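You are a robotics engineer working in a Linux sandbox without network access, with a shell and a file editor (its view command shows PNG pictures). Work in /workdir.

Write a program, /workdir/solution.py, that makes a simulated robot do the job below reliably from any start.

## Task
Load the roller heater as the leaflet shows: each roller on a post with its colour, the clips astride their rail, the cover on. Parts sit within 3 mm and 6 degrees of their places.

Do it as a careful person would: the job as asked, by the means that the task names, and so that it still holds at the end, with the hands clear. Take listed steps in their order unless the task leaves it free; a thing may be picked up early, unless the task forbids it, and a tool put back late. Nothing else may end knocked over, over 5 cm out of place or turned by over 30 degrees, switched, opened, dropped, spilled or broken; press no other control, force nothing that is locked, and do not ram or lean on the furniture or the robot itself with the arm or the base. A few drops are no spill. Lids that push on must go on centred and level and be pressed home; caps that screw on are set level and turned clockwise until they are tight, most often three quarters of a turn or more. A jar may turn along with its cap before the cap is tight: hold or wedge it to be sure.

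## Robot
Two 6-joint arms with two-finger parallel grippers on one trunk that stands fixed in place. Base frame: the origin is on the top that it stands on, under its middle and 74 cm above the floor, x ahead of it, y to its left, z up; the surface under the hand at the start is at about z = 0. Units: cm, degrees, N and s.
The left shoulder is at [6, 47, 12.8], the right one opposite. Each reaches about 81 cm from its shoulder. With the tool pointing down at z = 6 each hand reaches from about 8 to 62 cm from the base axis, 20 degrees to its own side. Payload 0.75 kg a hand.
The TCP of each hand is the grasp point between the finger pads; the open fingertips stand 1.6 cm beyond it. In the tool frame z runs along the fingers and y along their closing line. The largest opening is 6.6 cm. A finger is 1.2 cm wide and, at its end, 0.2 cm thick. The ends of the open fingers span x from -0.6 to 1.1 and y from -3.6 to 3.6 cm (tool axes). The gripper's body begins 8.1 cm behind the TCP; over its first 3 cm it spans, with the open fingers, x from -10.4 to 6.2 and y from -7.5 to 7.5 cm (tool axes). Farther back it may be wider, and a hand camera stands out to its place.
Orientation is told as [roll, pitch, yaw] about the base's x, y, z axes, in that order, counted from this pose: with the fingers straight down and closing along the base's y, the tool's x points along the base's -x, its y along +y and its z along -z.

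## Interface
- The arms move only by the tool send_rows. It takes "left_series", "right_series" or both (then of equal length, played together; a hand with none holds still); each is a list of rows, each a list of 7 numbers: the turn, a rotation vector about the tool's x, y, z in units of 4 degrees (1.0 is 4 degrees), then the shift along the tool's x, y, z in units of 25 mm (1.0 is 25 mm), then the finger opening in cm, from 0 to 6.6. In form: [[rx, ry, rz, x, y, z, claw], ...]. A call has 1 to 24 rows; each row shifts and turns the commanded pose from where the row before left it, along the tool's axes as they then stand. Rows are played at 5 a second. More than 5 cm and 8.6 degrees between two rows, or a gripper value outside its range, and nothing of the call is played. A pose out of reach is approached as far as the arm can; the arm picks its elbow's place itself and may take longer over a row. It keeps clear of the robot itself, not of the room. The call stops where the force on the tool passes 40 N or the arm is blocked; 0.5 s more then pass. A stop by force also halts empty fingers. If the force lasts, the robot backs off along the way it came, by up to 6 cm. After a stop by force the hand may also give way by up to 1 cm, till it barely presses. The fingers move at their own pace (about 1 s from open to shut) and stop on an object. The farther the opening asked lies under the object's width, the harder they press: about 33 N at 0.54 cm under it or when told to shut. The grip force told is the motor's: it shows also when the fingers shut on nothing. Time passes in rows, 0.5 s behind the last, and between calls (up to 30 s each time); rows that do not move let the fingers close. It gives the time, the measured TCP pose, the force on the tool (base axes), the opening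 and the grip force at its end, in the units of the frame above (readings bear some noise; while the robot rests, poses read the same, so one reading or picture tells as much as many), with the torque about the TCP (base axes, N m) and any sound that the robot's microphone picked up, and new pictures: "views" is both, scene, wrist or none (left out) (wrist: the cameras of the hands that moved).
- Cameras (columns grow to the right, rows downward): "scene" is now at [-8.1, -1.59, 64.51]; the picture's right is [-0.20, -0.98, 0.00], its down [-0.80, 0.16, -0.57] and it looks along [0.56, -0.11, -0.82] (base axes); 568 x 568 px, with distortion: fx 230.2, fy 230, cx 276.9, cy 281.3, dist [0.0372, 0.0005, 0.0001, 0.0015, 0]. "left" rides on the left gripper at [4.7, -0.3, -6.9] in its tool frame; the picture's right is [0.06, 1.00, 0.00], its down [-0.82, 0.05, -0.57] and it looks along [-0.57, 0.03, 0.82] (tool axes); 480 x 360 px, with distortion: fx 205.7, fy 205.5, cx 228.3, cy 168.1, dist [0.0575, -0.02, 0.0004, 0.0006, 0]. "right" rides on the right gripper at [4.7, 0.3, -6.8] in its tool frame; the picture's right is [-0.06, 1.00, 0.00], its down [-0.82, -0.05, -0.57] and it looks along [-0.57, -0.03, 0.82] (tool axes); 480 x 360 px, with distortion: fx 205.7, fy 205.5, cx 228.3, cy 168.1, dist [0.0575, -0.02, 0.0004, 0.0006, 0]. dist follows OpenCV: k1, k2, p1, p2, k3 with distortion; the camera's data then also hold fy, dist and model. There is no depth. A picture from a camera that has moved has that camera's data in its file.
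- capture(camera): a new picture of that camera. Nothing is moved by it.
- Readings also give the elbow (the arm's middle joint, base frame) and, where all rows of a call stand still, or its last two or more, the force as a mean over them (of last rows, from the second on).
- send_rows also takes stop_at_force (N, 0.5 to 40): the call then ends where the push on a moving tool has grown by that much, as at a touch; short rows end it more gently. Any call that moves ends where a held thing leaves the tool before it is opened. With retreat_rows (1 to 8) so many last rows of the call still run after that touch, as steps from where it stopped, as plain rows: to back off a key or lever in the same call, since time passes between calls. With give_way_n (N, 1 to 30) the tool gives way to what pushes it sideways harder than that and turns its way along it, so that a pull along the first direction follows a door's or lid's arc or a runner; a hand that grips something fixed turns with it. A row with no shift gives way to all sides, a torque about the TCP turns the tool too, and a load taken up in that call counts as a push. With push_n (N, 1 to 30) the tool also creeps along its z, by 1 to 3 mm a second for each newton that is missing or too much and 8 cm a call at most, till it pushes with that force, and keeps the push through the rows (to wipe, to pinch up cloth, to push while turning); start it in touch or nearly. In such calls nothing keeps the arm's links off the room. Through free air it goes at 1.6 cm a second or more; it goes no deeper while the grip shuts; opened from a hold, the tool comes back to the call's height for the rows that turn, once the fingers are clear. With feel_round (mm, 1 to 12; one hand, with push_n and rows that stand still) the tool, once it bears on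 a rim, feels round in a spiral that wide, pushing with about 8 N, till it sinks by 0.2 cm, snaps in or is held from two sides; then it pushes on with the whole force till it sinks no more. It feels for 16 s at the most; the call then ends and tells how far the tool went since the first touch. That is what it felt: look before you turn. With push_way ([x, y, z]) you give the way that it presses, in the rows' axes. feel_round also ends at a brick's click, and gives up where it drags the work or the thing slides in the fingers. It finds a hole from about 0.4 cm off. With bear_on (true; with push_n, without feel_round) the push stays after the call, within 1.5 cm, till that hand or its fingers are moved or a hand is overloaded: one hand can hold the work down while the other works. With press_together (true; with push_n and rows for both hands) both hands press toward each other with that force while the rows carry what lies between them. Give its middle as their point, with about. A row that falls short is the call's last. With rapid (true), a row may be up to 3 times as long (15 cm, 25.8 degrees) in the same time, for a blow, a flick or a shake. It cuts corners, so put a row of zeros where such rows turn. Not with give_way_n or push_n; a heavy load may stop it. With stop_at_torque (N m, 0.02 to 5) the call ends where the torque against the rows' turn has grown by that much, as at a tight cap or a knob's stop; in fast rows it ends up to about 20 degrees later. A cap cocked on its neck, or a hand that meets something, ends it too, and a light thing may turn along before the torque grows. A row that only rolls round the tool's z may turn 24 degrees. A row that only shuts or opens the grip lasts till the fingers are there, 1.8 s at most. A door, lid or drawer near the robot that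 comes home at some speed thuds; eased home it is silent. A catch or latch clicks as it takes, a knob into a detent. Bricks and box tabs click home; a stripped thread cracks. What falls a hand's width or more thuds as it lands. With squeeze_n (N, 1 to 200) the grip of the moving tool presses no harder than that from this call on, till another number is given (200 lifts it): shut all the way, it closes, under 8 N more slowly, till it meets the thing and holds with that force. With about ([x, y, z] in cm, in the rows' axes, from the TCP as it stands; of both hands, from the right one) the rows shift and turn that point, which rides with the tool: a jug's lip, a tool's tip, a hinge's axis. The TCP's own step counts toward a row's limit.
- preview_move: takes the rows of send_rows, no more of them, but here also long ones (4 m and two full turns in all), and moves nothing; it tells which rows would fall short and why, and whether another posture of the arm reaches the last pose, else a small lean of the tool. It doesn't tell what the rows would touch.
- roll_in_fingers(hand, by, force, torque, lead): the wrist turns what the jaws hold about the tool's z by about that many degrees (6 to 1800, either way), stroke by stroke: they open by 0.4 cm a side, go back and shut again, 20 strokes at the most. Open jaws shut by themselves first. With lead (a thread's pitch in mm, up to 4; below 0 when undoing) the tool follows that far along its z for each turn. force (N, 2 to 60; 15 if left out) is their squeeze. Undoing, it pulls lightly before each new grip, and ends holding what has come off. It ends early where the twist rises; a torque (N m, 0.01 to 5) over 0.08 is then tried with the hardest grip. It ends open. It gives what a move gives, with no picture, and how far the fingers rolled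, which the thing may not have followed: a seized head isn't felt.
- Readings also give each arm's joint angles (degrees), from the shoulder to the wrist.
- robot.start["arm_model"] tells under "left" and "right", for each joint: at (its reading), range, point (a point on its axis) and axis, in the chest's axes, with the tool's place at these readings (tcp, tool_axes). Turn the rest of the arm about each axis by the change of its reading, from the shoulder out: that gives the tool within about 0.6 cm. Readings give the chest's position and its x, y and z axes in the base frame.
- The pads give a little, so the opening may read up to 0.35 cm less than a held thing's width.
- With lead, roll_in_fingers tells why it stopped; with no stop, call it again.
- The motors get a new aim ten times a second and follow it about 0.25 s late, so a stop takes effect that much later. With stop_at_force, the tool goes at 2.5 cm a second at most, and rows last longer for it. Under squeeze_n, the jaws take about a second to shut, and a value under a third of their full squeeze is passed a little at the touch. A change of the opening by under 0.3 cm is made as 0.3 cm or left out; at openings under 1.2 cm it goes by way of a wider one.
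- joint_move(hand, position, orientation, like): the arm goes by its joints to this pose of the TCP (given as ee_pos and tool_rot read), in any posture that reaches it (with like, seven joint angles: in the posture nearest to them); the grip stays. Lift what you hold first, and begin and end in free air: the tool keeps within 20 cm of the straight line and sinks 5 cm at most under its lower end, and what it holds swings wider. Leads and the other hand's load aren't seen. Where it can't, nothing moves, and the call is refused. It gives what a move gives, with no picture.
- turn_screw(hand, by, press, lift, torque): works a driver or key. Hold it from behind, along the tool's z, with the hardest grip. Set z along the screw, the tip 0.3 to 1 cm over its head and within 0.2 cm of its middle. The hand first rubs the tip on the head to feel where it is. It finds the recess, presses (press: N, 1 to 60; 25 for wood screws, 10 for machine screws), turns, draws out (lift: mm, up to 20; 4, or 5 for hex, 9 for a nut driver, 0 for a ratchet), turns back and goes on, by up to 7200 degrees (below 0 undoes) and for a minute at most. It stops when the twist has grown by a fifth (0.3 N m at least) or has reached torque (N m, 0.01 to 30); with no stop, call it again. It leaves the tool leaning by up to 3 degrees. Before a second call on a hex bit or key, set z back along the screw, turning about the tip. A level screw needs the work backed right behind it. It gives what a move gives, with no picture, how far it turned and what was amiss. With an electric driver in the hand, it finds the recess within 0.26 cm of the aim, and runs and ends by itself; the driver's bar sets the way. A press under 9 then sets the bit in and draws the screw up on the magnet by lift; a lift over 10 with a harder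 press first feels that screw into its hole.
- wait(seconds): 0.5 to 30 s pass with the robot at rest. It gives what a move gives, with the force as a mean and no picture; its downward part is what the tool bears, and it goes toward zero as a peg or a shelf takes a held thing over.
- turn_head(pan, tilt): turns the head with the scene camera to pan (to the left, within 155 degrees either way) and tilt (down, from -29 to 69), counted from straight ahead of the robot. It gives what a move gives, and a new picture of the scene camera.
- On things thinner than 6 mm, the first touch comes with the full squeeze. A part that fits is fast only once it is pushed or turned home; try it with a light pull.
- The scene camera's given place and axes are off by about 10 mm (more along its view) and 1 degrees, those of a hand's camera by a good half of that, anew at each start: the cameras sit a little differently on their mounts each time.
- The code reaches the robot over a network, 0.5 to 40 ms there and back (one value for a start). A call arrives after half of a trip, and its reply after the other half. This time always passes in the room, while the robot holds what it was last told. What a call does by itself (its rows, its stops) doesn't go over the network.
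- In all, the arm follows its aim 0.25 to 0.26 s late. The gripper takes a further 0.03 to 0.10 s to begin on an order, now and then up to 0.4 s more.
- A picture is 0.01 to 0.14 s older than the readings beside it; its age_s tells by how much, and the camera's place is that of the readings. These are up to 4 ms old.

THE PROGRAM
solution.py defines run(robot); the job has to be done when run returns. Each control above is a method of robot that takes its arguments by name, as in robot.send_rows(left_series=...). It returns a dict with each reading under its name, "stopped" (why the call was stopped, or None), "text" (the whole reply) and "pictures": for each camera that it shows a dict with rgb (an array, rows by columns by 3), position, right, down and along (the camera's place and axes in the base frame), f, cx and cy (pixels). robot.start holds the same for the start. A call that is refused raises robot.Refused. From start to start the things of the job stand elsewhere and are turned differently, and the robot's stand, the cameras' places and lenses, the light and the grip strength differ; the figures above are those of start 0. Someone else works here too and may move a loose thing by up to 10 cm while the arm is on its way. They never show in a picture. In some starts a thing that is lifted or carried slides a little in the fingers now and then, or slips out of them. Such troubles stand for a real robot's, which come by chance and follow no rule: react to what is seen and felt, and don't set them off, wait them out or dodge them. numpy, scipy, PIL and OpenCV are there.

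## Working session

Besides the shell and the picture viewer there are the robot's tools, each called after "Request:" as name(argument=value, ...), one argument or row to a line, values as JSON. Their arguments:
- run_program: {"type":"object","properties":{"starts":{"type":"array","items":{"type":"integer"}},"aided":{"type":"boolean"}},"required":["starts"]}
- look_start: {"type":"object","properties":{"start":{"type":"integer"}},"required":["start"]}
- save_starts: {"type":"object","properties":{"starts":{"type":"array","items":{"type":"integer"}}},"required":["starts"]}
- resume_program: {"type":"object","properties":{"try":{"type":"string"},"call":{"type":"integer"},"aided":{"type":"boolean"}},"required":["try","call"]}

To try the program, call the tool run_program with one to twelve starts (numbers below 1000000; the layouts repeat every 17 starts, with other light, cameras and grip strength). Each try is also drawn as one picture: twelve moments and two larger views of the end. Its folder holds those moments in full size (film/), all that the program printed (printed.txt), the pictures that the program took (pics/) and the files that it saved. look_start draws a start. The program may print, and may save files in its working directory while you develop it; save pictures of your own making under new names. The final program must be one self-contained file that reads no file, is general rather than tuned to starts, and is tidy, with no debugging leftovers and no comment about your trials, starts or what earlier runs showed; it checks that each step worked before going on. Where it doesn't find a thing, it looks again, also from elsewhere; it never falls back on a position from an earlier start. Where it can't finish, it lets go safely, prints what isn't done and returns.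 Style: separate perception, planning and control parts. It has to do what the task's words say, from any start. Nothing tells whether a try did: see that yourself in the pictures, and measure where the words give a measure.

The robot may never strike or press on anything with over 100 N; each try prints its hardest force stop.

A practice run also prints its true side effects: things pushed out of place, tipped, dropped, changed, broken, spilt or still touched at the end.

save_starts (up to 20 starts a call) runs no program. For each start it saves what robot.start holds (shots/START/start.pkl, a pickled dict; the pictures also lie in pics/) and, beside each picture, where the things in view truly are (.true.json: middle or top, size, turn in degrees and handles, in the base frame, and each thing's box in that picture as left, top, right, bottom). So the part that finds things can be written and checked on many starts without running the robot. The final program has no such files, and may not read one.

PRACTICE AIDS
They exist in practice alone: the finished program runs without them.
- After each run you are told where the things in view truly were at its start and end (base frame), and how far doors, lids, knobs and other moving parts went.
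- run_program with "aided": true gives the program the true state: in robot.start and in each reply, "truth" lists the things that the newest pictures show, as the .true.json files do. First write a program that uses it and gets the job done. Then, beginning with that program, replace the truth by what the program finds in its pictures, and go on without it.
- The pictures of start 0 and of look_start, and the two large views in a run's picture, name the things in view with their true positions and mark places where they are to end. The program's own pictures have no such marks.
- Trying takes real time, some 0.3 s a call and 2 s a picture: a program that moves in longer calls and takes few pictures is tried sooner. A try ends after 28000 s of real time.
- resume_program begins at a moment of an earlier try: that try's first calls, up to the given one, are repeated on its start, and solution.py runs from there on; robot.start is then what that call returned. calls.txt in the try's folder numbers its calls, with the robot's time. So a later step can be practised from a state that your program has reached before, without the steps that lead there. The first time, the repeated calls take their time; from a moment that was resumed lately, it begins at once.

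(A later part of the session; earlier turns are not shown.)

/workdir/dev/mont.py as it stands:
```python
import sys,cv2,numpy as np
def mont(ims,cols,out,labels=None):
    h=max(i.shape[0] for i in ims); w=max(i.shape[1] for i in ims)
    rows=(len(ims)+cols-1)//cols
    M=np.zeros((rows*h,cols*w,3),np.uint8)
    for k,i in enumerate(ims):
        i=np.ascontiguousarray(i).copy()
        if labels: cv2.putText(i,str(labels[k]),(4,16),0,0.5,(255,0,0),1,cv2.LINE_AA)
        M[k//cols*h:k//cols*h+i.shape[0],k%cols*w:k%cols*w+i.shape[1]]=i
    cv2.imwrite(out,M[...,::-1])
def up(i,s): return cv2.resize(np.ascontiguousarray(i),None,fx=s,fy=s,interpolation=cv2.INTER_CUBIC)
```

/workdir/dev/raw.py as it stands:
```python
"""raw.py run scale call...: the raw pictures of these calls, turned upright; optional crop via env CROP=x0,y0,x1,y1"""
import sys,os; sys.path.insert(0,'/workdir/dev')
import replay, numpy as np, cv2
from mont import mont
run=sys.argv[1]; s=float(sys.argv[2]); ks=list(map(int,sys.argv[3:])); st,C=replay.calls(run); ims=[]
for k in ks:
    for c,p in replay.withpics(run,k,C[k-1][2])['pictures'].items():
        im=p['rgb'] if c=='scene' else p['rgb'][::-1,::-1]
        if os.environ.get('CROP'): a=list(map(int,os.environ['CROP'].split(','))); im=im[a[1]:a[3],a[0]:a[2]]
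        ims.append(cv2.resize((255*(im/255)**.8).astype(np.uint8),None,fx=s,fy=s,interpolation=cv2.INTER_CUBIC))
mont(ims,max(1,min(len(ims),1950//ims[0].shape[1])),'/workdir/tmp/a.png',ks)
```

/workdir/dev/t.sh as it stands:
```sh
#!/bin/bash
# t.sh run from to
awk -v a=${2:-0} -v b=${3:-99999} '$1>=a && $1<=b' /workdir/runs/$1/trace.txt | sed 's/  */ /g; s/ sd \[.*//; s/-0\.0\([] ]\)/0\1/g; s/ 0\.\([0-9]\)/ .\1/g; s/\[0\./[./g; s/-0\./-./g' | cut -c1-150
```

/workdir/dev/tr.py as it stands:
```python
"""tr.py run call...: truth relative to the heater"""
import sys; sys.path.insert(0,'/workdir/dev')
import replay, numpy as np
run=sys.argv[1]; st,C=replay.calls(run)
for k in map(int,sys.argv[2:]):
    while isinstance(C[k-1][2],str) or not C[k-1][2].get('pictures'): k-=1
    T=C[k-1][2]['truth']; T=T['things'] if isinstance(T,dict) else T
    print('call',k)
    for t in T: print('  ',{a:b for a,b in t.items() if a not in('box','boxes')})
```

```bash
cd /workdir; for r in 17 18 22 30; do echo == $r; grep -E "SITS|SETBACK|CALIB|STOPPED|END" runs/015_start$r/trace.txt | sed 's/  */ /g' | cut -c1-230; done
```

```text
== 17
 28 CALIB [1.1 0.8 0.5 1.3 1.3 0.9 1.1 1.7 2.2 0.9 1.0 2.0] ['[-0.2 -0.3 0.1 -0.6 -1.3 -0.8]', '[0.3 0.7 -0.9 -2.0 1.7 3.3]']
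 86 SITS 0 [0.1 0.9 0.0][-0.08 0.02 0.04]
 122 SITS 1 [-0.3 1.6 -0.0][-0.10 -0.05 -0.00]
 156 SITS 2 [0.4 1.2 0.0][-0.09 0.03 0.01]
 191 SITS 3 [0.4 1.3 -0.0][-0.11 -0.03 0.02]
 228 SITS 5 [0.1 0.1 0.0][-0.06 0.02 0.08]
 290 SITS 4 [-0.0 0.3 0.0][-0.07 0.05 0.34]
 307 SITS 4 [-0.2 0.0 0.0][-0.07 0.07 0.34]
 325 SITS 4 [-0.1 0.0 0.0][-0.05 0.07 0.30]
 362 SITS 6 [0.2 0.4 -0.0][-0.18 -0.03 0.14]
 395 SITS 7 [-0.1 -0.3 -0.0][0.04 -0.06 -0.03]
 430 SITS 8 [0.1 0.0 -0.0][0.00 -0.03 0.04]
 463 SITS 9 [0.0 0.0 0.0][-0.06 0.05 0.19]
 505 SITS 10 [1.4 0.0 -0.5][-0.05 -0.04 0.16]
 519 STOPPED stopped in row 2 (right hand): the force on the tool passed its limit at 40 N (the readings are from after the stop); the commanded pose is now the measured one
 519 SETBACK the right arm stopped short: stopped in row 2 (right hand): the force on the tool passed its limit at 40 N (the readings are from after the stop); the commanded pose is now the measured one
 547 SITS 11 [1.5 0.9 0.0][-0.02 0.02 0.26]
 564 STOPPED stopped in row 1 (right hand): the force on the tool passed its limit at 40 N (the readings are from after the stop); the commanded pose is now the measured one
 564 SETBACK the right arm stopped short: stopped in row 1 (right hand): the force on the tool passed its limit at 40 N (the readings are from after the stop); the commanded pose is now the measured one
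 567 SITS 11 [1.5 1.0 0.3][-0.02 0.03 0.21]
 570 SETBACK a clip has moved
 615 SITS 12 [-0.2 -0.6 -1.4][-0.07 0.09 -0.05]
 618 SETBACK a clip is not where it was
 661 SITS 13 [0.5 -0.3 -0.4][-0.04 -0.01 0.31]
 684 SITS 13 [0.3 -0.0 -0.6][-0.03 -0.01 0.29]
 702 STOPPED stopped in row 1 (right hand): the force on the tool passed its limit at 40 N (the readings are from after the stop); the commanded pose is now the measured one
 702 SETBACK the right arm stopped short: stopped in row 1 (right hand): the force on the tool passed its limit at 40 N (the readings are from after the stop); the commanded pose is now the measured one
 705 SITS 13 [-0.0 -0.2 0.1][-0.04 -0.03 0.26]
 740 SETBACK the heater is not where it was
 745 SETBACK the heater is not to be seen
 749 SETBACK the heater is not to be seen
 753 SETBACK the heater is not to be seen
 753 END t 862.1 cpu 45
== 18
 29 CALIB [0.5 1.5 0.7 0.6 0.9 1.1 1.8 1.0 0.6 0.8 1.3 0.6] ['[0.1 -0.1 0.4 0.2 -0.4 1.3]', '[-1.2 -0.3 -0.1 2.8 -0.1 0.1]']
 81 SITS 1 [-0.2 1.5 -0.0][-0.08 -0.07 -0.07]
 117 SITS 0 [-0.3 1.3 -0.0][-0.17 -0.04 0.02]
 149 SITS 2 [-0.0 1.4 -0.0][-0.08 -0.03 -0.02]
 180 SITS 3 [0.0 1.4 0.0][-0.11 0.06 -0.01]
 214 SITS 5 [-0.3 0.7 0.0][-0.10 0.01 0.18]
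 248 SITS 6 [-0.2 0.5 -0.0][-0.14 -0.04 0.18]
 282 SITS 4 [0.0 0.7 -0.0][-0.12 -0.05 0.11]
 316 SITS 7 [-0.0 -0.0 -0.0][-0.02 -0.01 0.04]
 350 SITS 8 [-0.4 -0.1 0.0][-0.07 0.02 0.19]
 385 SITS 9 [-0.2 0.1 0.0][-0.03 0.00 0.11]
 425 SITS 10 [0.5 -0.2 -0.3][-0.02 -0.06 0.03]
 464 SITS 11 [-0.3 0.8 0.3][-0.03 -0.06 0.27]
 482 SITS 11 [-0.1 -1.9 1.0][0.02 -0.13 0.56]
 501 SITS 11 [-1.1 -0.8 -0.3][0.01 -0.05 0.20]
 539 SITS 13 [0.6 0.7 -0.1][-0.03 -0.09 0.29]
 555 SITS 13 [-1.5 -0.3 -0.1][0.00 -0.05 0.28]
 573 SITS 13 [-0.3 0.5 0.1][-0.04 -0.05 0.21]
 608 SITS 12 [0.4 1.7 -0.2][-0.06 0.04 0.50]
 628 SITS 12 [1.1 1.3 -0.9][-0.06 0.03 0.54]
 646 STOPPED stopped in row 1 (right hand): the force on the tool passed its limit at 40 N (the readings are from after the stop); the commanded pose is now the measured one
 646 SETBACK the right arm stopped short: stopped in row 1 (right hand): the force on the tool passed its limit at 40 N (the readings are from after the stop); the commanded pose is now the measured one
 649 SITS 12 [0.8 1.4 -0.3][-0.06 -0.01 0.48]
 677 SETBACK the heater is not where it was
 682 SETBACK the heater is not to be seen
 686 SETBACK the heater is not to be seen
 690 SETBACK the heater is not to be seen
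 690 END t 771.3 cpu 41
== 22
 28 CALIB [2.4 2.2 2.3 0.8 0.8 2.0 2.4 2.0 1.5 2.2 2.1] ['[-1.4 0.6 -0.3 3.0 -0.2 -2.1]', '[1.5 0.5 -0.0 -4.8 0.9 2.0]']
 76 SITS 1 [-0.4 1.1 -0.0][-0.09 0.01 0.02]
 110 SITS 0 [0.1 1.2 0.0][-0.09 0.02 -0.03]
 144 SITS 2 [0.2 0.6 0.0][-0.07 0.04 0.01]
 179 SITS 3 [-0.2 0.4 -0.0][-0.04 -0.01 -0.00]
 215 SITS 4 [-0.0 0.2 0.0][-0.08 0.05 0.07]
 248 SITS 5 [-0.2 -0.3 0.0][-0.02 0.02 0.12]
 281 SITS 6 [-0.7 -0.3 -0.0][-0.00 -0.06 0.13]
 314 SITS 7 [-0.2 0.0 0.0][-0.03 0.04 0.11]
 348 SITS 8 [-0.2 -0.3 0.0][-0.02 0.02 0.17]
 383 SITS 9 [-0.1 -0.8 0.0][0.03 0.05 0.06]
 430 SITS 10 [-0.2 0.1 0.0][-0.01 -0.09 0.01]
 475 SITS 11 [0.5 0.9 0.3][-0.05 -0.04 -0.02]
 519 SITS 12 [0.2 0.3 0.5][-0.03 0.03 0.01]
 519 SETBACK no hand can bring the next part to its place
 519 SETBACK no hand can bring the next part to its place
 519 SETBACK no hand can bring the next part to its place
 519 SETBACK no hand can bring the next part to its place
 521 END t 571.2 cpu 16
== 30
 28 CALIB [1.1 1.8 0.9 1.6 1.4 0.9 1.4 2.5 1.1 1.7] ['[1.3 -0.3 0.1 -3.9 -0.8 1.1]', '[-2.4 -1.0 1.2 4.5 0.5 -2.9]']
 87 SITS 1 [0.1 1.5 0.0][-0.12 0.06 -0.01]
 147 SITS 0 [0.1 0.5 -0.0][-0.06 -0.01 0.04]
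 162 STOPPED stopped in row 11 (left hand): the held thing left the tool; the commanded pose is now the measured one
 162 SETBACK the left arm stopped short: stopped in row 11 (left hand): the held thing left the tool; the commanded pose is now the measured one
 169 SETBACK a large purple roller is not where it was
 176 SETBACK a large purple roller is not where it was
 182 SETBACK a large purple roller is not where it was
 183 END t 269.9 cpu 14
```

```bash
cd /workdir; dev/t.sh 015_start30 150 190 | cut -c1-200; python3 dev/tr.py 015_start30 165 | grep large; python3 dev/raw.py 015_start30 1.3 $(grep -E "^ 1[5-7][0-9] +(find|fit|standing)" runs/015_start30/trace.txt | awk '{print $1}' | uniq | head -6)
```

```text
 150 find large purple roller 74/86 s0.94 at [33.14 28.80 .43] yaw 0 tilt .4 d [0 -.4 0][-.06 .03 .19]
 151 go l [33.03 28.73 14.55] miss [-.5 -.1 .1] [.11 .07 .19] b0.0 st F [-8 5 -5] w 5.26
 152 go l [33.16 28.79 11.01] miss [-.2 -.1 -.1] [-.02 .01 .03] b-.1 st F [0 -1 6] w 5.26
 153 go l [33.15 28.87 9.48] miss [0 -.1 .1] [-.01 -.07 -.03] b-.3 st F [-0 -2 5] w 5.26
 154 go l [33.11 28.89 8.72] miss [0 -.1 .1] [.03 -.09 .04] b-.3 st F [1 -1 5] w 5.26
 155 go l [33.11 28.96 8.03] miss [0 .2 -.1] [.03 -.16 -.01] b-.2 st F [1 0 7] w 5.26
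 156 find large purple roller 70/91 s0.95 at [33.13 28.83 .57] yaw 0 tilt .3 d [-.2 -.3 0][-.01 .03 .14]
 157 go l [33.02 28.84 6.43] miss [-.2 .1 -.3] [.11 -.01 .01] b0.0 st F [2 -1 7] w 5.26
 158 go l [33.19 28.86 5.68] miss [-.2 .0 -.4] [-.06 -.03 .06] b0.1 st F [1 -1 6] w 5.26
 159 go l [33.21 28.89 5.12] miss [.1 .1 .0] [-.08 -.07 -.14] b0 st F [1 -1 6] w 5.26
 160 go l [33.23 28.88 4.63] miss [.1 .1 0] [-.10 -.06 .04] b0.1 st F [2 -1 6] w 5.26
 161 fingers .0 -> 3.57
 162 STOPPED stopped in row 11 (left hand): the held thing left the tool; the commanded pose is now the measured one
 162 SETBACK the left arm stopped short: stopped in row 11 (left hand): the held thing left the tool; the commanded pose is now the measured one
 162 PRINT the left arm stopped short: stopped in row 11 (left hand): the held thing left the tool; the commanded pose is now the measured one
 162 RECOVER
 163 fingers .7 -> .6
 164 go l [33.06 28.63 22.74] miss [.8 1.1 .4] [-.10 .14 -.54] b0.0 st F [1 -1 -7] w .6
 164 SURVEY
 165 go l [26.18 23.51 26.27] miss [.7 .8 -.2] [-.12 .01 -.27] b0.0 st F [-5 7 -7] w 6.57
 166 standing large purple roller 107/109 s0.93 at [46.75 32.94 .27] yaw .0 tilt .0 d
 166 standing large purple roller 62/109 s0.69 at [43.41 -15.45 .51] yaw .0 tilt .2 d
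 166 PLAN ('right', 'large purple roller', '[43.4 -15.5 .5]', 'grasp', 1, 'slot', 2, '[-.2 3.5 5.0]', 'cost .9')
 166 PARK
 167 go l [24.12 45.02 26.38] miss [.6 1.1 -.2] [-.12 -.02 -.38] b0.0 st F [8 -2 6] w 6.57
 167 PICK
 168 go r [43.44 -16.67 13.97] miss [.4 -.7 .1] [-.03 -.18 .59] b0.0 st F [-13 -10 -5] w 5.35
 169 find large purple roller NONE
 169 SETBACK a large purple roller is not where it was
 169 PRINT a large purple roller is not where it was
 169 RECOVER
 170 go r [43.45 -16.59 14.01] miss [.2 -.6 -.5] [-.04 -.27 .49] b0.0 st F [7 6 0] w 5.35
 170 SURVEY
 170 PARK
 171 go r [24.29 -44.80 25.94] miss [.6 -.9 -.5] [-.29 -.20 .06] b0.0 st F [9 2 5] w 5.35
 172 go l [25.93 23.77 26.34] miss [.7 .8 -.3] [.14 -.25 -.34] b0.0 st F [-6 8 -6] w 6.57
 173 standing large purple roller 106/109 s0.94 at [46.76 32.96 .22] yaw 0 tilt .1 d
 173 standing large purple roller 61/109 s0.68 at [43.43 -15.40 .51] yaw .0 tilt .2 d
 173 PLAN ('right', 'large purple roller', '[43.4 -15.4 .5]', 'grasp', 1, 'slot', 2, '[-.2 3.5 5.0]', 'cost .9')
 173 PARK
 174 go l [24.32 44.92 26.05] miss [.5 1.0 .0] [-.32 .08 -.05] b0.0 st F [8 -2 6] w 6.57
 174 PICK
 175 go r [43.40 -16.94 14.15] miss [.5 -.8 -.1] [.03 .14 .41] b0.0 st F [-12 -10 -5] w 5.35
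 176 find large purple roller NONE
 176 SETBACK a large purple roller is not where it was
 176 PRINT a large purple roller is not where it was
 176 RECOVER
 176 SURVEY
 176 PARK
 177 go r [24.36 -44.78 25.79] miss [.7 -.7 -.2] [-.36 -.22 .21] b0.0 st F [8 2 5] w 5.35
 178 go l [26.21 23.41 26.47] miss [.8 .8 -.2] [-.14 .11 -.47] b0.0 st F [-6 7 -6] w 6.57
 179 standing large purple roller 107/109 s0.93 at [46.77 32.93 .26] yaw .0 tilt .0 d
 179 standing large purple roller 59/109 s0.69 at [43.39 -15.43 .52] yaw .0 tilt .3 d
 179 standing large purple roller 57/113 s0.62 at [37.63 -12.10 .69] yaw .0 tilt .3 d
 179 PLAN ('right', 'large purple roller', '[43.4 -15.4 .5]', 'grasp', 0, 'slot', 2, '[-.2 3.5 5.0]', 'cost 1.0')
 179 PARK
 180 go l [24.14 44.83 26.46] miss [.3 1.0 -.1] [-.14 .17 -.46] b0.0 st F [9 -2 6] w 6.57
 180 PICK
 181 go r [43.37 -15.30 13.97] miss [.2 -.8 .1] [.02 -.14 .58] b0.0 st F [-14 -13 -6] w 5.35
 182 find large purple roller NONE
 182 SETBACK a large purple roller is not where it was
 182 PRINT a large purple roller is not where it was
 182 PARK
 183 go r [24.23 -44.70 26.15] miss [.6 -.5 -.6] [-.23 -.30 -.15] b0.0 st F [9 2 6] w 5.35
 183 END t 269.9 cpu 14
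   {'name': 'large roller', 'centre': [46.1, 33.2, 3.7], 'size': [3.7, 3.7, 6.2], 'yaw': -39.0, 'tilt': 0, 'foot_top_z': [0.6, 6.8]}
   {'name': 'large roller', 'centre': [39.4, -7.7, 8.1], 'size': [3.7, 3.7, 6.2], 'yaw': -128.0, 'tilt': 0, 'foot_top_z': [5.0, 11.2]}
   {'name': 'large roller', 'centre': [32.8, 29.0, 3.7], 'size': [3.7, 3.7, 6.2], 'yaw': -90.0, 'tilt': 0, 'foot_top_z': [0.6, 6.8]}
   {'name': 'large roller', 'centre': [35.3, -4.9, 8.1], 'size': [3.7, 3.7, 6.2], 'yaw': -88.0, 'tilt': 0, 'foot_top_z': [5.0, 11.2]}
```

View /workdir/tmp/a.png

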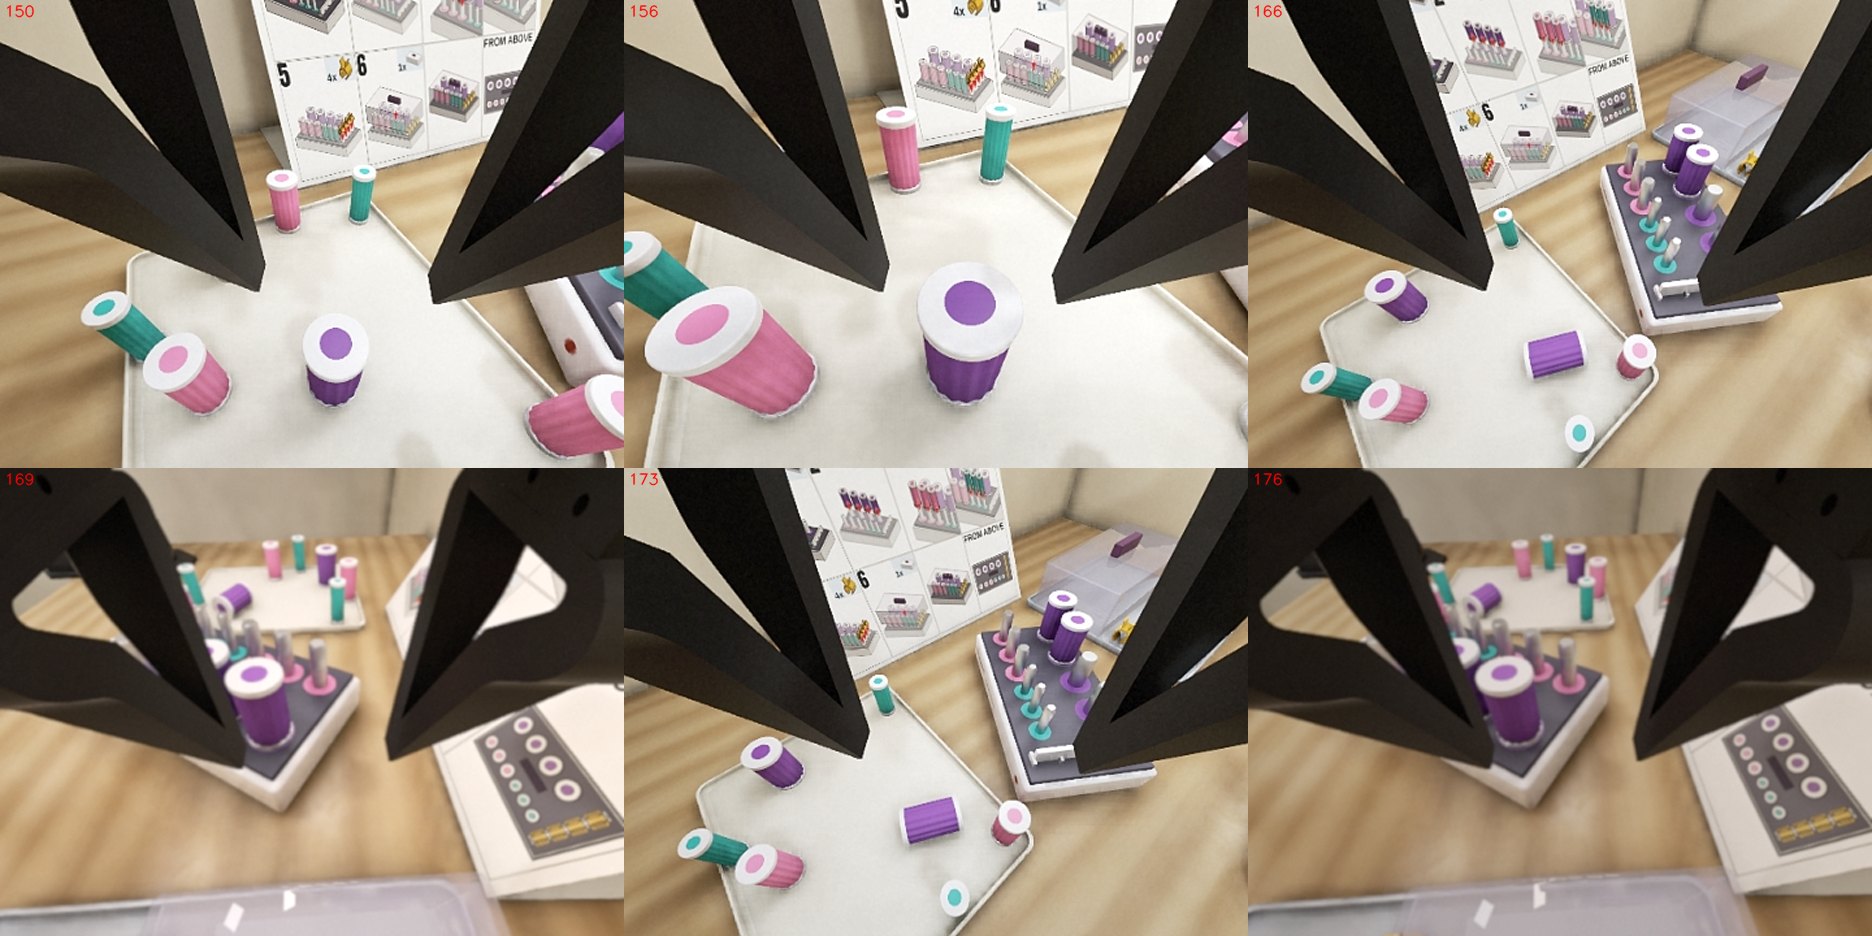

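```bash
cd /workdir && ls && wc -l src/*.py && cat src/90_job.py
```

```text
dev
pics
runs
shots
solution.py
src
start0
tmp
  159 src/10_geometry.py
   99 src/20_shape.py
  178 src/30_things.py
  172 src/40_view.py
   45 src/45_search.py
   92 src/50_find.py
   69 src/55_calib.py
   90 src/60_table.py
  171 src/70_plan.py
  167 src/80_arm.py
  306 src/90_job.py
 1548 total
FINGERTIP = np.array([0.3, 0.0, 1.75])
DECK_POINTS = np.array(list(itertools.product(np.arange(-13, 13.1, 0.5), np.arange(-7, 7.1, 0.5), [DECK_TOP])))
SURVEY_AIMS = ((30, 20), (30, 42), (45, 26), (16, 8), (44, 4), (46, 46), (18, 30), (30, 56), (54, 14))


class Job:
    def __init__(self, robot):
        self.robot, self.table = robot, Table()
        self.arms = {hand: Arm(robot, hand) for hand in HANDS}
        self.models = {hand: arm.model for hand, arm in self.arms.items()}
        self.out, self.calibrated, self.heater_lost = set(HANDS), False, False
        self.unchecked, self.repairs, self.faults = None, Counter(), {}

    # ---- Sharing the table between the hands ----

    def park(self, hand):
        arm = self.arms[hand]
        arm.rise(CARRY, FINGERTIP)
        arm.travel(tool_pose((24, 45 * SIDE[hand], 26)))
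        self.out.discard(hand)

    def take_turn(self, hand):
        for other in self.out - {hand}:
            self.park(other)
        self.out.add(hand)
        return self.arms[hand]

    # ---- Looking ----

    def look(self, arm):
        view = arm.look()
        if self.calibrated:
            self.table.bare |= looks_like_wood(view, CELLS)
        return view

    def look_from(self, hand, tool):
        arm = self.take_turn(hand)
        arm.opening = FULLY_OPEN
        arm.travel(tool)
        return self.look(arm)

    def locate_heater(self):
        """Find the heater with the head's camera, the hands out of the way."""
        for hand in sorted(self.out):
            self.park(hand)
        for pan, tilt in ((0, 58), (-20, 52), (20, 52), (0, 45)):
            picture = self.robot.turn_head(pan=pan, tilt=tilt)["pictures"]["scene"]
            fit = find_heater(View(picture, read_camera_pose(picture), SCENE_DOUBT), self.table.loaded)
            if fit:
                self.table.heater = upright(*fit.pose[:2, 3], 0, yaw_of(fit.pose))
                return
        raise Setback("the heater is not to be seen")

    def regain_heater(self):
        """Find the heater with the head's camera, then closely with that of an empty hand."""
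        self.locate_heater()
        hold = self.table.hold
        for hand in (hand for hand in HANDS if not hold or hand != hold.hand):
            for tool in calibration_poses(self.models[hand], self.table.heater, 3):
                fit = find_heater(self.look_from(hand, tool), self.table.loaded, self.table.heater, 5, 15)
                if fit:
                    self.table.heater, self.heater_lost = upright(*fit.pose[:2, 3], 0, yaw_of(fit.pose)), False
                    return
        raise Setback("the hands' cameras did not find the heater")

    def calibrate(self):
        """Learn where the cameras sit and how far the joints' readings are off, from views of the heater."""
        self.locate_heater()
        sightings = []
        for hand in HANDS:
            for tool in calibration_poses(self.models[hand], self.table.heater, 6):
                fit = find_heater(self.look_from(hand, tool), self.table.loaded, self.table.heater, 7, 15)
                if fit:
                    sightings.append((hand, self.arms[hand].q, fit))
        if min(sum(hand == sighting[0] for sighting in sightings) for hand in HANDS) < 4:
            raise Setback("the hands' cameras did not find the heater")
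        self.table.heater, misses = calibrate(self.models, sightings, self.table.heater)
        for arm in self.arms.values():
            arm.goal = arm.tool
        if misses.max() > 5:
            raise Setback("the views of the heater disagree")
        for model in self.models.values():
            model.doubt = CAMERA_DOUBT
        self.calibrated = True

    def note_parts(self, view, kinds):
        for kind in kinds:
            for fit in find_standing(view, kind):
                self.table.note(kind, fit)

    def survey(self):
        """Look over the table until every part that is still needed has been seen."""
        for height, aims, hand in itertools.product((26, 19), (SURVEY_AIMS[:3], SURVEY_AIMS[3:]), HANDS):
            for x, y in aims:
                tool = survey_pose(self.models[hand], np.array([x, y * SIDE[hand], 3.0]), height)
                if self.table.missing() and tool is not None:
                    self.note_parts(self.look_from(hand, tool), self.table.missing())

    def sight_part(self, arm, part, radius, swing):
        """Look at a loose part again and make sure that it still is where it was."""
        view, was = self.look(arm), part.place
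        fit = find_part(view, part.kind, was, radius, swing)
        if not fit:
            self.table.loose.remove(part)
            self.note_parts(view, [part.kind])
            raise Setback(f"a {part.kind.name} is not where it was")
        part.place, part.doubt = levelled(fit.pose), 0.0
        if apart(part.place, was) > 1.0:
            raise Setback(f"a {part.kind.name} has moved")

    def sight_hold(self, arm, hold):
        """Look at the part in the hand. Returns the view with that part masked."""
        view = self.look(arm)
        fit = fit_part(view, hold.kind, arm.tool @ hold.place, 0.25, 2.5, 2.5, (8, 6, 4, 3, 2.5), self.table.blinds())
        if not fit or abs(arm.width - hold.grasp.width) > 0.4:
            raise Setback(f"the {hold.kind.name} is not in the hand as it should be")
        hold.place = inverse(arm.tool) @ fit.pose
        view.mask(apply(fit.pose, hold.kind.shape.points[hold.kind.shape.stuff != CLEAR]), convex=True)
        return view

    def sight_heater(self, view, loaded, veiled):
        """Look at the heater again and make sure that it still is where it was."""
        table, was = self.table, self.table.heater
        if veiled:
            view.unveil(apply(was, DECK_POINTS))
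        fit = fit_heater(view, loaded, was) or find_heater(view, loaded, was, 12, 35)
        if not fit:
            self.heater_lost = True
            raise Setback("the heater is not where it was")
        table.heater = upright(*fit.pose[:2, 3], 0, yaw_of(fit.pose))
        if apart(table.heater, was) > 1.5:
            raise Setback("the heater has moved")
        return fit.pose

    def sight_seated(self, arm, move):
        """How the part sits in the frame of its seat, or None if it isn't to be seen there."""
        table, kind, view = self.table, move.part.kind, self.look(arm)
        heater = self.sight_heater(copy.copy(view), table.loaded | {move.slot}, kind is COVER)
        fit = find_seated(view, kind, heater @ move.place, [(heater_shape(table.loaded), heater)])
        return inverse(heater @ move.place) @ fit.pose if fit else None

    # ---- Handling ----

    def grip(self, arm, grasp, place, kind):
        """Come down on a part and close the fingers on it."""
        if not arm.lower(place @ grasp.tool, grasp.pinch):
            raise Setback(f"the fingers did not get down to the {kind.name}")
        arm.set_fingers(0.0)
        if abs(arm.width - grasp.width) > 0.4:
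            raise Setback(f"the fingers missed the {kind.name}")
        self.table.hold = Hold(kind, arm.hand, grasp, place)

    def pick(self, arm, move):
        part, grasp, kind = move.part, move.grasp, move.part.kind

        def gripping(rise=0.0):
            return shifted(part.place @ move.pick_turn @ grasp.tool, rise * Z)

        arm.opening = grasp.width + PICK_MARGIN
        tip, top = apply(gripping(), FINGERTIP)[2], part.place[2, 3] + kind.height
        rise = max(CARRY + 1, top + 3) - tip
        arm.travel(shifted(gripping(), gripping()[:3, 2] * rise / gripping()[2, 2]), grasp.pinch)
        self.sight_part(arm, part, 2.0, 12)
        arm.travel(gripping(rise), grasp.pinch)
        arm.lower(gripping(top + 1.0 - tip), grasp.pinch, within=0.4)
        self.sight_part(arm, part, 0.6, 0)
        self.grip(arm, grasp, part.place @ move.pick_turn, kind)
        self.table.loose.remove(part)
        arm.rise(CARRY, self.table.hold.foot)

    def aim(self, arm, hold, place):
        """Look at the held part and at the heater. Returns the tool's pose with the part in that place."""
        heater = self.sight_heater(self.sight_hold(arm, hold), self.table.loaded, hold.kind is COVER)
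        return hold.tool_for(heater @ place)

    def enter(self, arm, hold, place):
        """Bring the held part onto its post, rail or deck. Returns the tool's pose with the part home."""
        kind = hold.kind
        arm.travel(shifted(hold.tool_for(self.table.heater @ place), (CARRY - place[2, 3]) * Z), hold.foot)
        for _ in range(4):
            arm.lower(shifted(self.aim(arm, hold, place), (kind.entry + 1.1) * Z), hold.foot, within=0.4)
            home = self.aim(arm, hold, place)
            if np.linalg.norm(arm.miss(home, hold.foot)[:2]) < 0.3:
                for height in (0.6, 0.25):
                    arm.lower(shifted(home, (kind.entry + height) * Z), hold.foot, within=0.25)
                if arm.press(shifted(home, max(kind.entry - 0.9, 0.1) * Z), hold.foot, kind.resistance) < 0.35:
                    return home
                arm.relax()
            arm.rise(place[2, 3] + kind.entry + 3, hold.foot)
        raise Setback(f"the {kind.name} does not go into its place")

    def press_home(self, arm, home, extra):
        """Press the held part down until it takes that much more force than it took to slide, and let go."""
        foot = self.table.hold.foot
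        arm.press(shifted(home, 0.35 * Z), foot, FIRM)
        arm.press(shifted(home, -0.8 * Z), foot, min(max(arm.loads) + extra, FIRM))
        arm.relax()
        self.let_go(arm, RELEASE_MARGIN)

    def stand(self, arm, hold, place):
        """Stand the held part on the table."""
        arm.travel(shifted(hold.tool_for(place), (CARRY - place[2, 3]) * Z), hold.foot)
        self.sight_hold(arm, hold)
        arm.lower(shifted(hold.tool_for(place), 0.6 * Z), hold.foot)
        arm.press(shifted(hold.tool_for(place), -0.6 * Z), hold.foot, 3)
        arm.relax()
        self.table.loose.append(Part(hold.kind, levelled(arm.tool @ hold.place)))
        self.let_go(arm, PICK_MARGIN)

    def let_go(self, arm, margin):
        self.table.hold = None
        arm.set_fingers(arm.width + margin)
        arm.rise(max(CARRY + 1, apply(arm.tool, FINGERTIP)[2] + 4.5), FINGERTIP)

    def carry_out(self, move):
        arm = self.take_turn(move.hand)
        if not self.table.hold:
            self.pick(arm, move)
        self.unchecked = None if move.slot is None else move
        if move.slot is None:
            self.stand(arm, self.table.hold, move.place)
        else:
            self.press_home(arm, self.enter(arm, self.table.hold, move.place), 6)

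    def check_seated(self, move):
        """See that the part that was put in last sits home, and set it right if it doesn't."""
        arm, table, kind = self.take_turn(move.hand), self.table, move.part.kind
        seat = table.heater @ move.place
        if apart(arm.tool, seat @ move.grasp.tool) > 2:
            arm.opening = move.grasp.width + RELEASE_MARGIN
            arm.travel(shifted(seat @ move.grasp.tool, 6.5 * Z), move.grasp.pinch)
        sits = self.sight_seated(arm, move)
        if sits is None:
            self.unchecked = None
            raise Setback(f"the {kind.name} is not on its seat")
        self.faults.pop(move.slot, None)
        if sits[2, 3] > 0.25 or tilt_of(sits) > kind.lean:
            self.faults[move.slot] = f"{sits[2, 3]:.1f} cm high and tilted by {tilt_of(sits):.0f} degrees"
            self.repairs[move.slot] += 1
        if move.slot not in self.faults or self.repairs[move.slot] > 2:
            table.loaded, self.unchecked = table.loaded | {move.slot}, None
        elif kind is COVER:
            table.loose, self.unchecked = [Part(kind, levelled(table.heater @ move.place @ sits))], None
        else:
            seat = table.heater @ move.place
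            self.grip(arm, move.grasp, shifted(seat, sits[2, 3] * Z), kind)
            self.press_home(arm, seat @ move.grasp.tool, FIRM)

    # ---- The job ----

    def engaged(self, arm, hold):
        """Whether the held part is on its post or rail already."""
        if not self.unchecked:
            return False
        x, y, z = apply(inverse(self.table.heater @ self.unchecked.place) @ arm.tool, hold.foot)
        return np.hypot(x, y) < 1.0 and z < hold.kind.entry - 0.55

    def recover(self):
        """Bring the hands up to where they can move freely."""
        for hand in sorted(self.out):
            arm, hold = self.arms[hand], self.table.hold
            if hold and hold.hand == hand and arm.width > hold.grasp.width - 0.6 and not self.engaged(arm, hold):
                arm.rise(CARRY, hold.foot)
            elif arm.opening == 0:
                self.let_go(arm, RELEASE_MARGIN)
            else:
                arm.rise(CARRY + 1, FINGERTIP)

    def advance(self):
        """Take the next step."""
        if not self.calibrated:
            self.calibrate()
        elif self.heater_lost:
            self.regain_heater()
        elif self.unchecked and not self.table.hold:
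            self.check_seated(self.unchecked)
        elif self.table.missing() and not self.table.hold:
            self.survey()
            if self.table.missing():
                raise Setback("not found: " + ", ".join(kind.name for kind in self.table.missing()))
        else:
            move = plan_move(self.models, self.table)
            if not move:
                raise Setback("no hand can bring the next part to its place")
            self.carry_out(move)

    def run(self):
        for hand, arm in self.arms.items():
            arm.model.fit_mount(self.robot.start["pictures"][hand], arm.width)
        setbacks, shaken = 0, False
        while self.table.open_slots() and setbacks < 4:
            try:
                if shaken:
                    self.recover()
                shaken, done = False, len(self.table.loaded)
                self.advance()
                setbacks *= len(self.table.loaded) == done
            except Setback as setback:
                print(setback)
                setbacks, shaken = setbacks + 1, True
        for hand in sorted(self.out):
            self.park(hand)


def run(robot):
    Job(robot).run()
```

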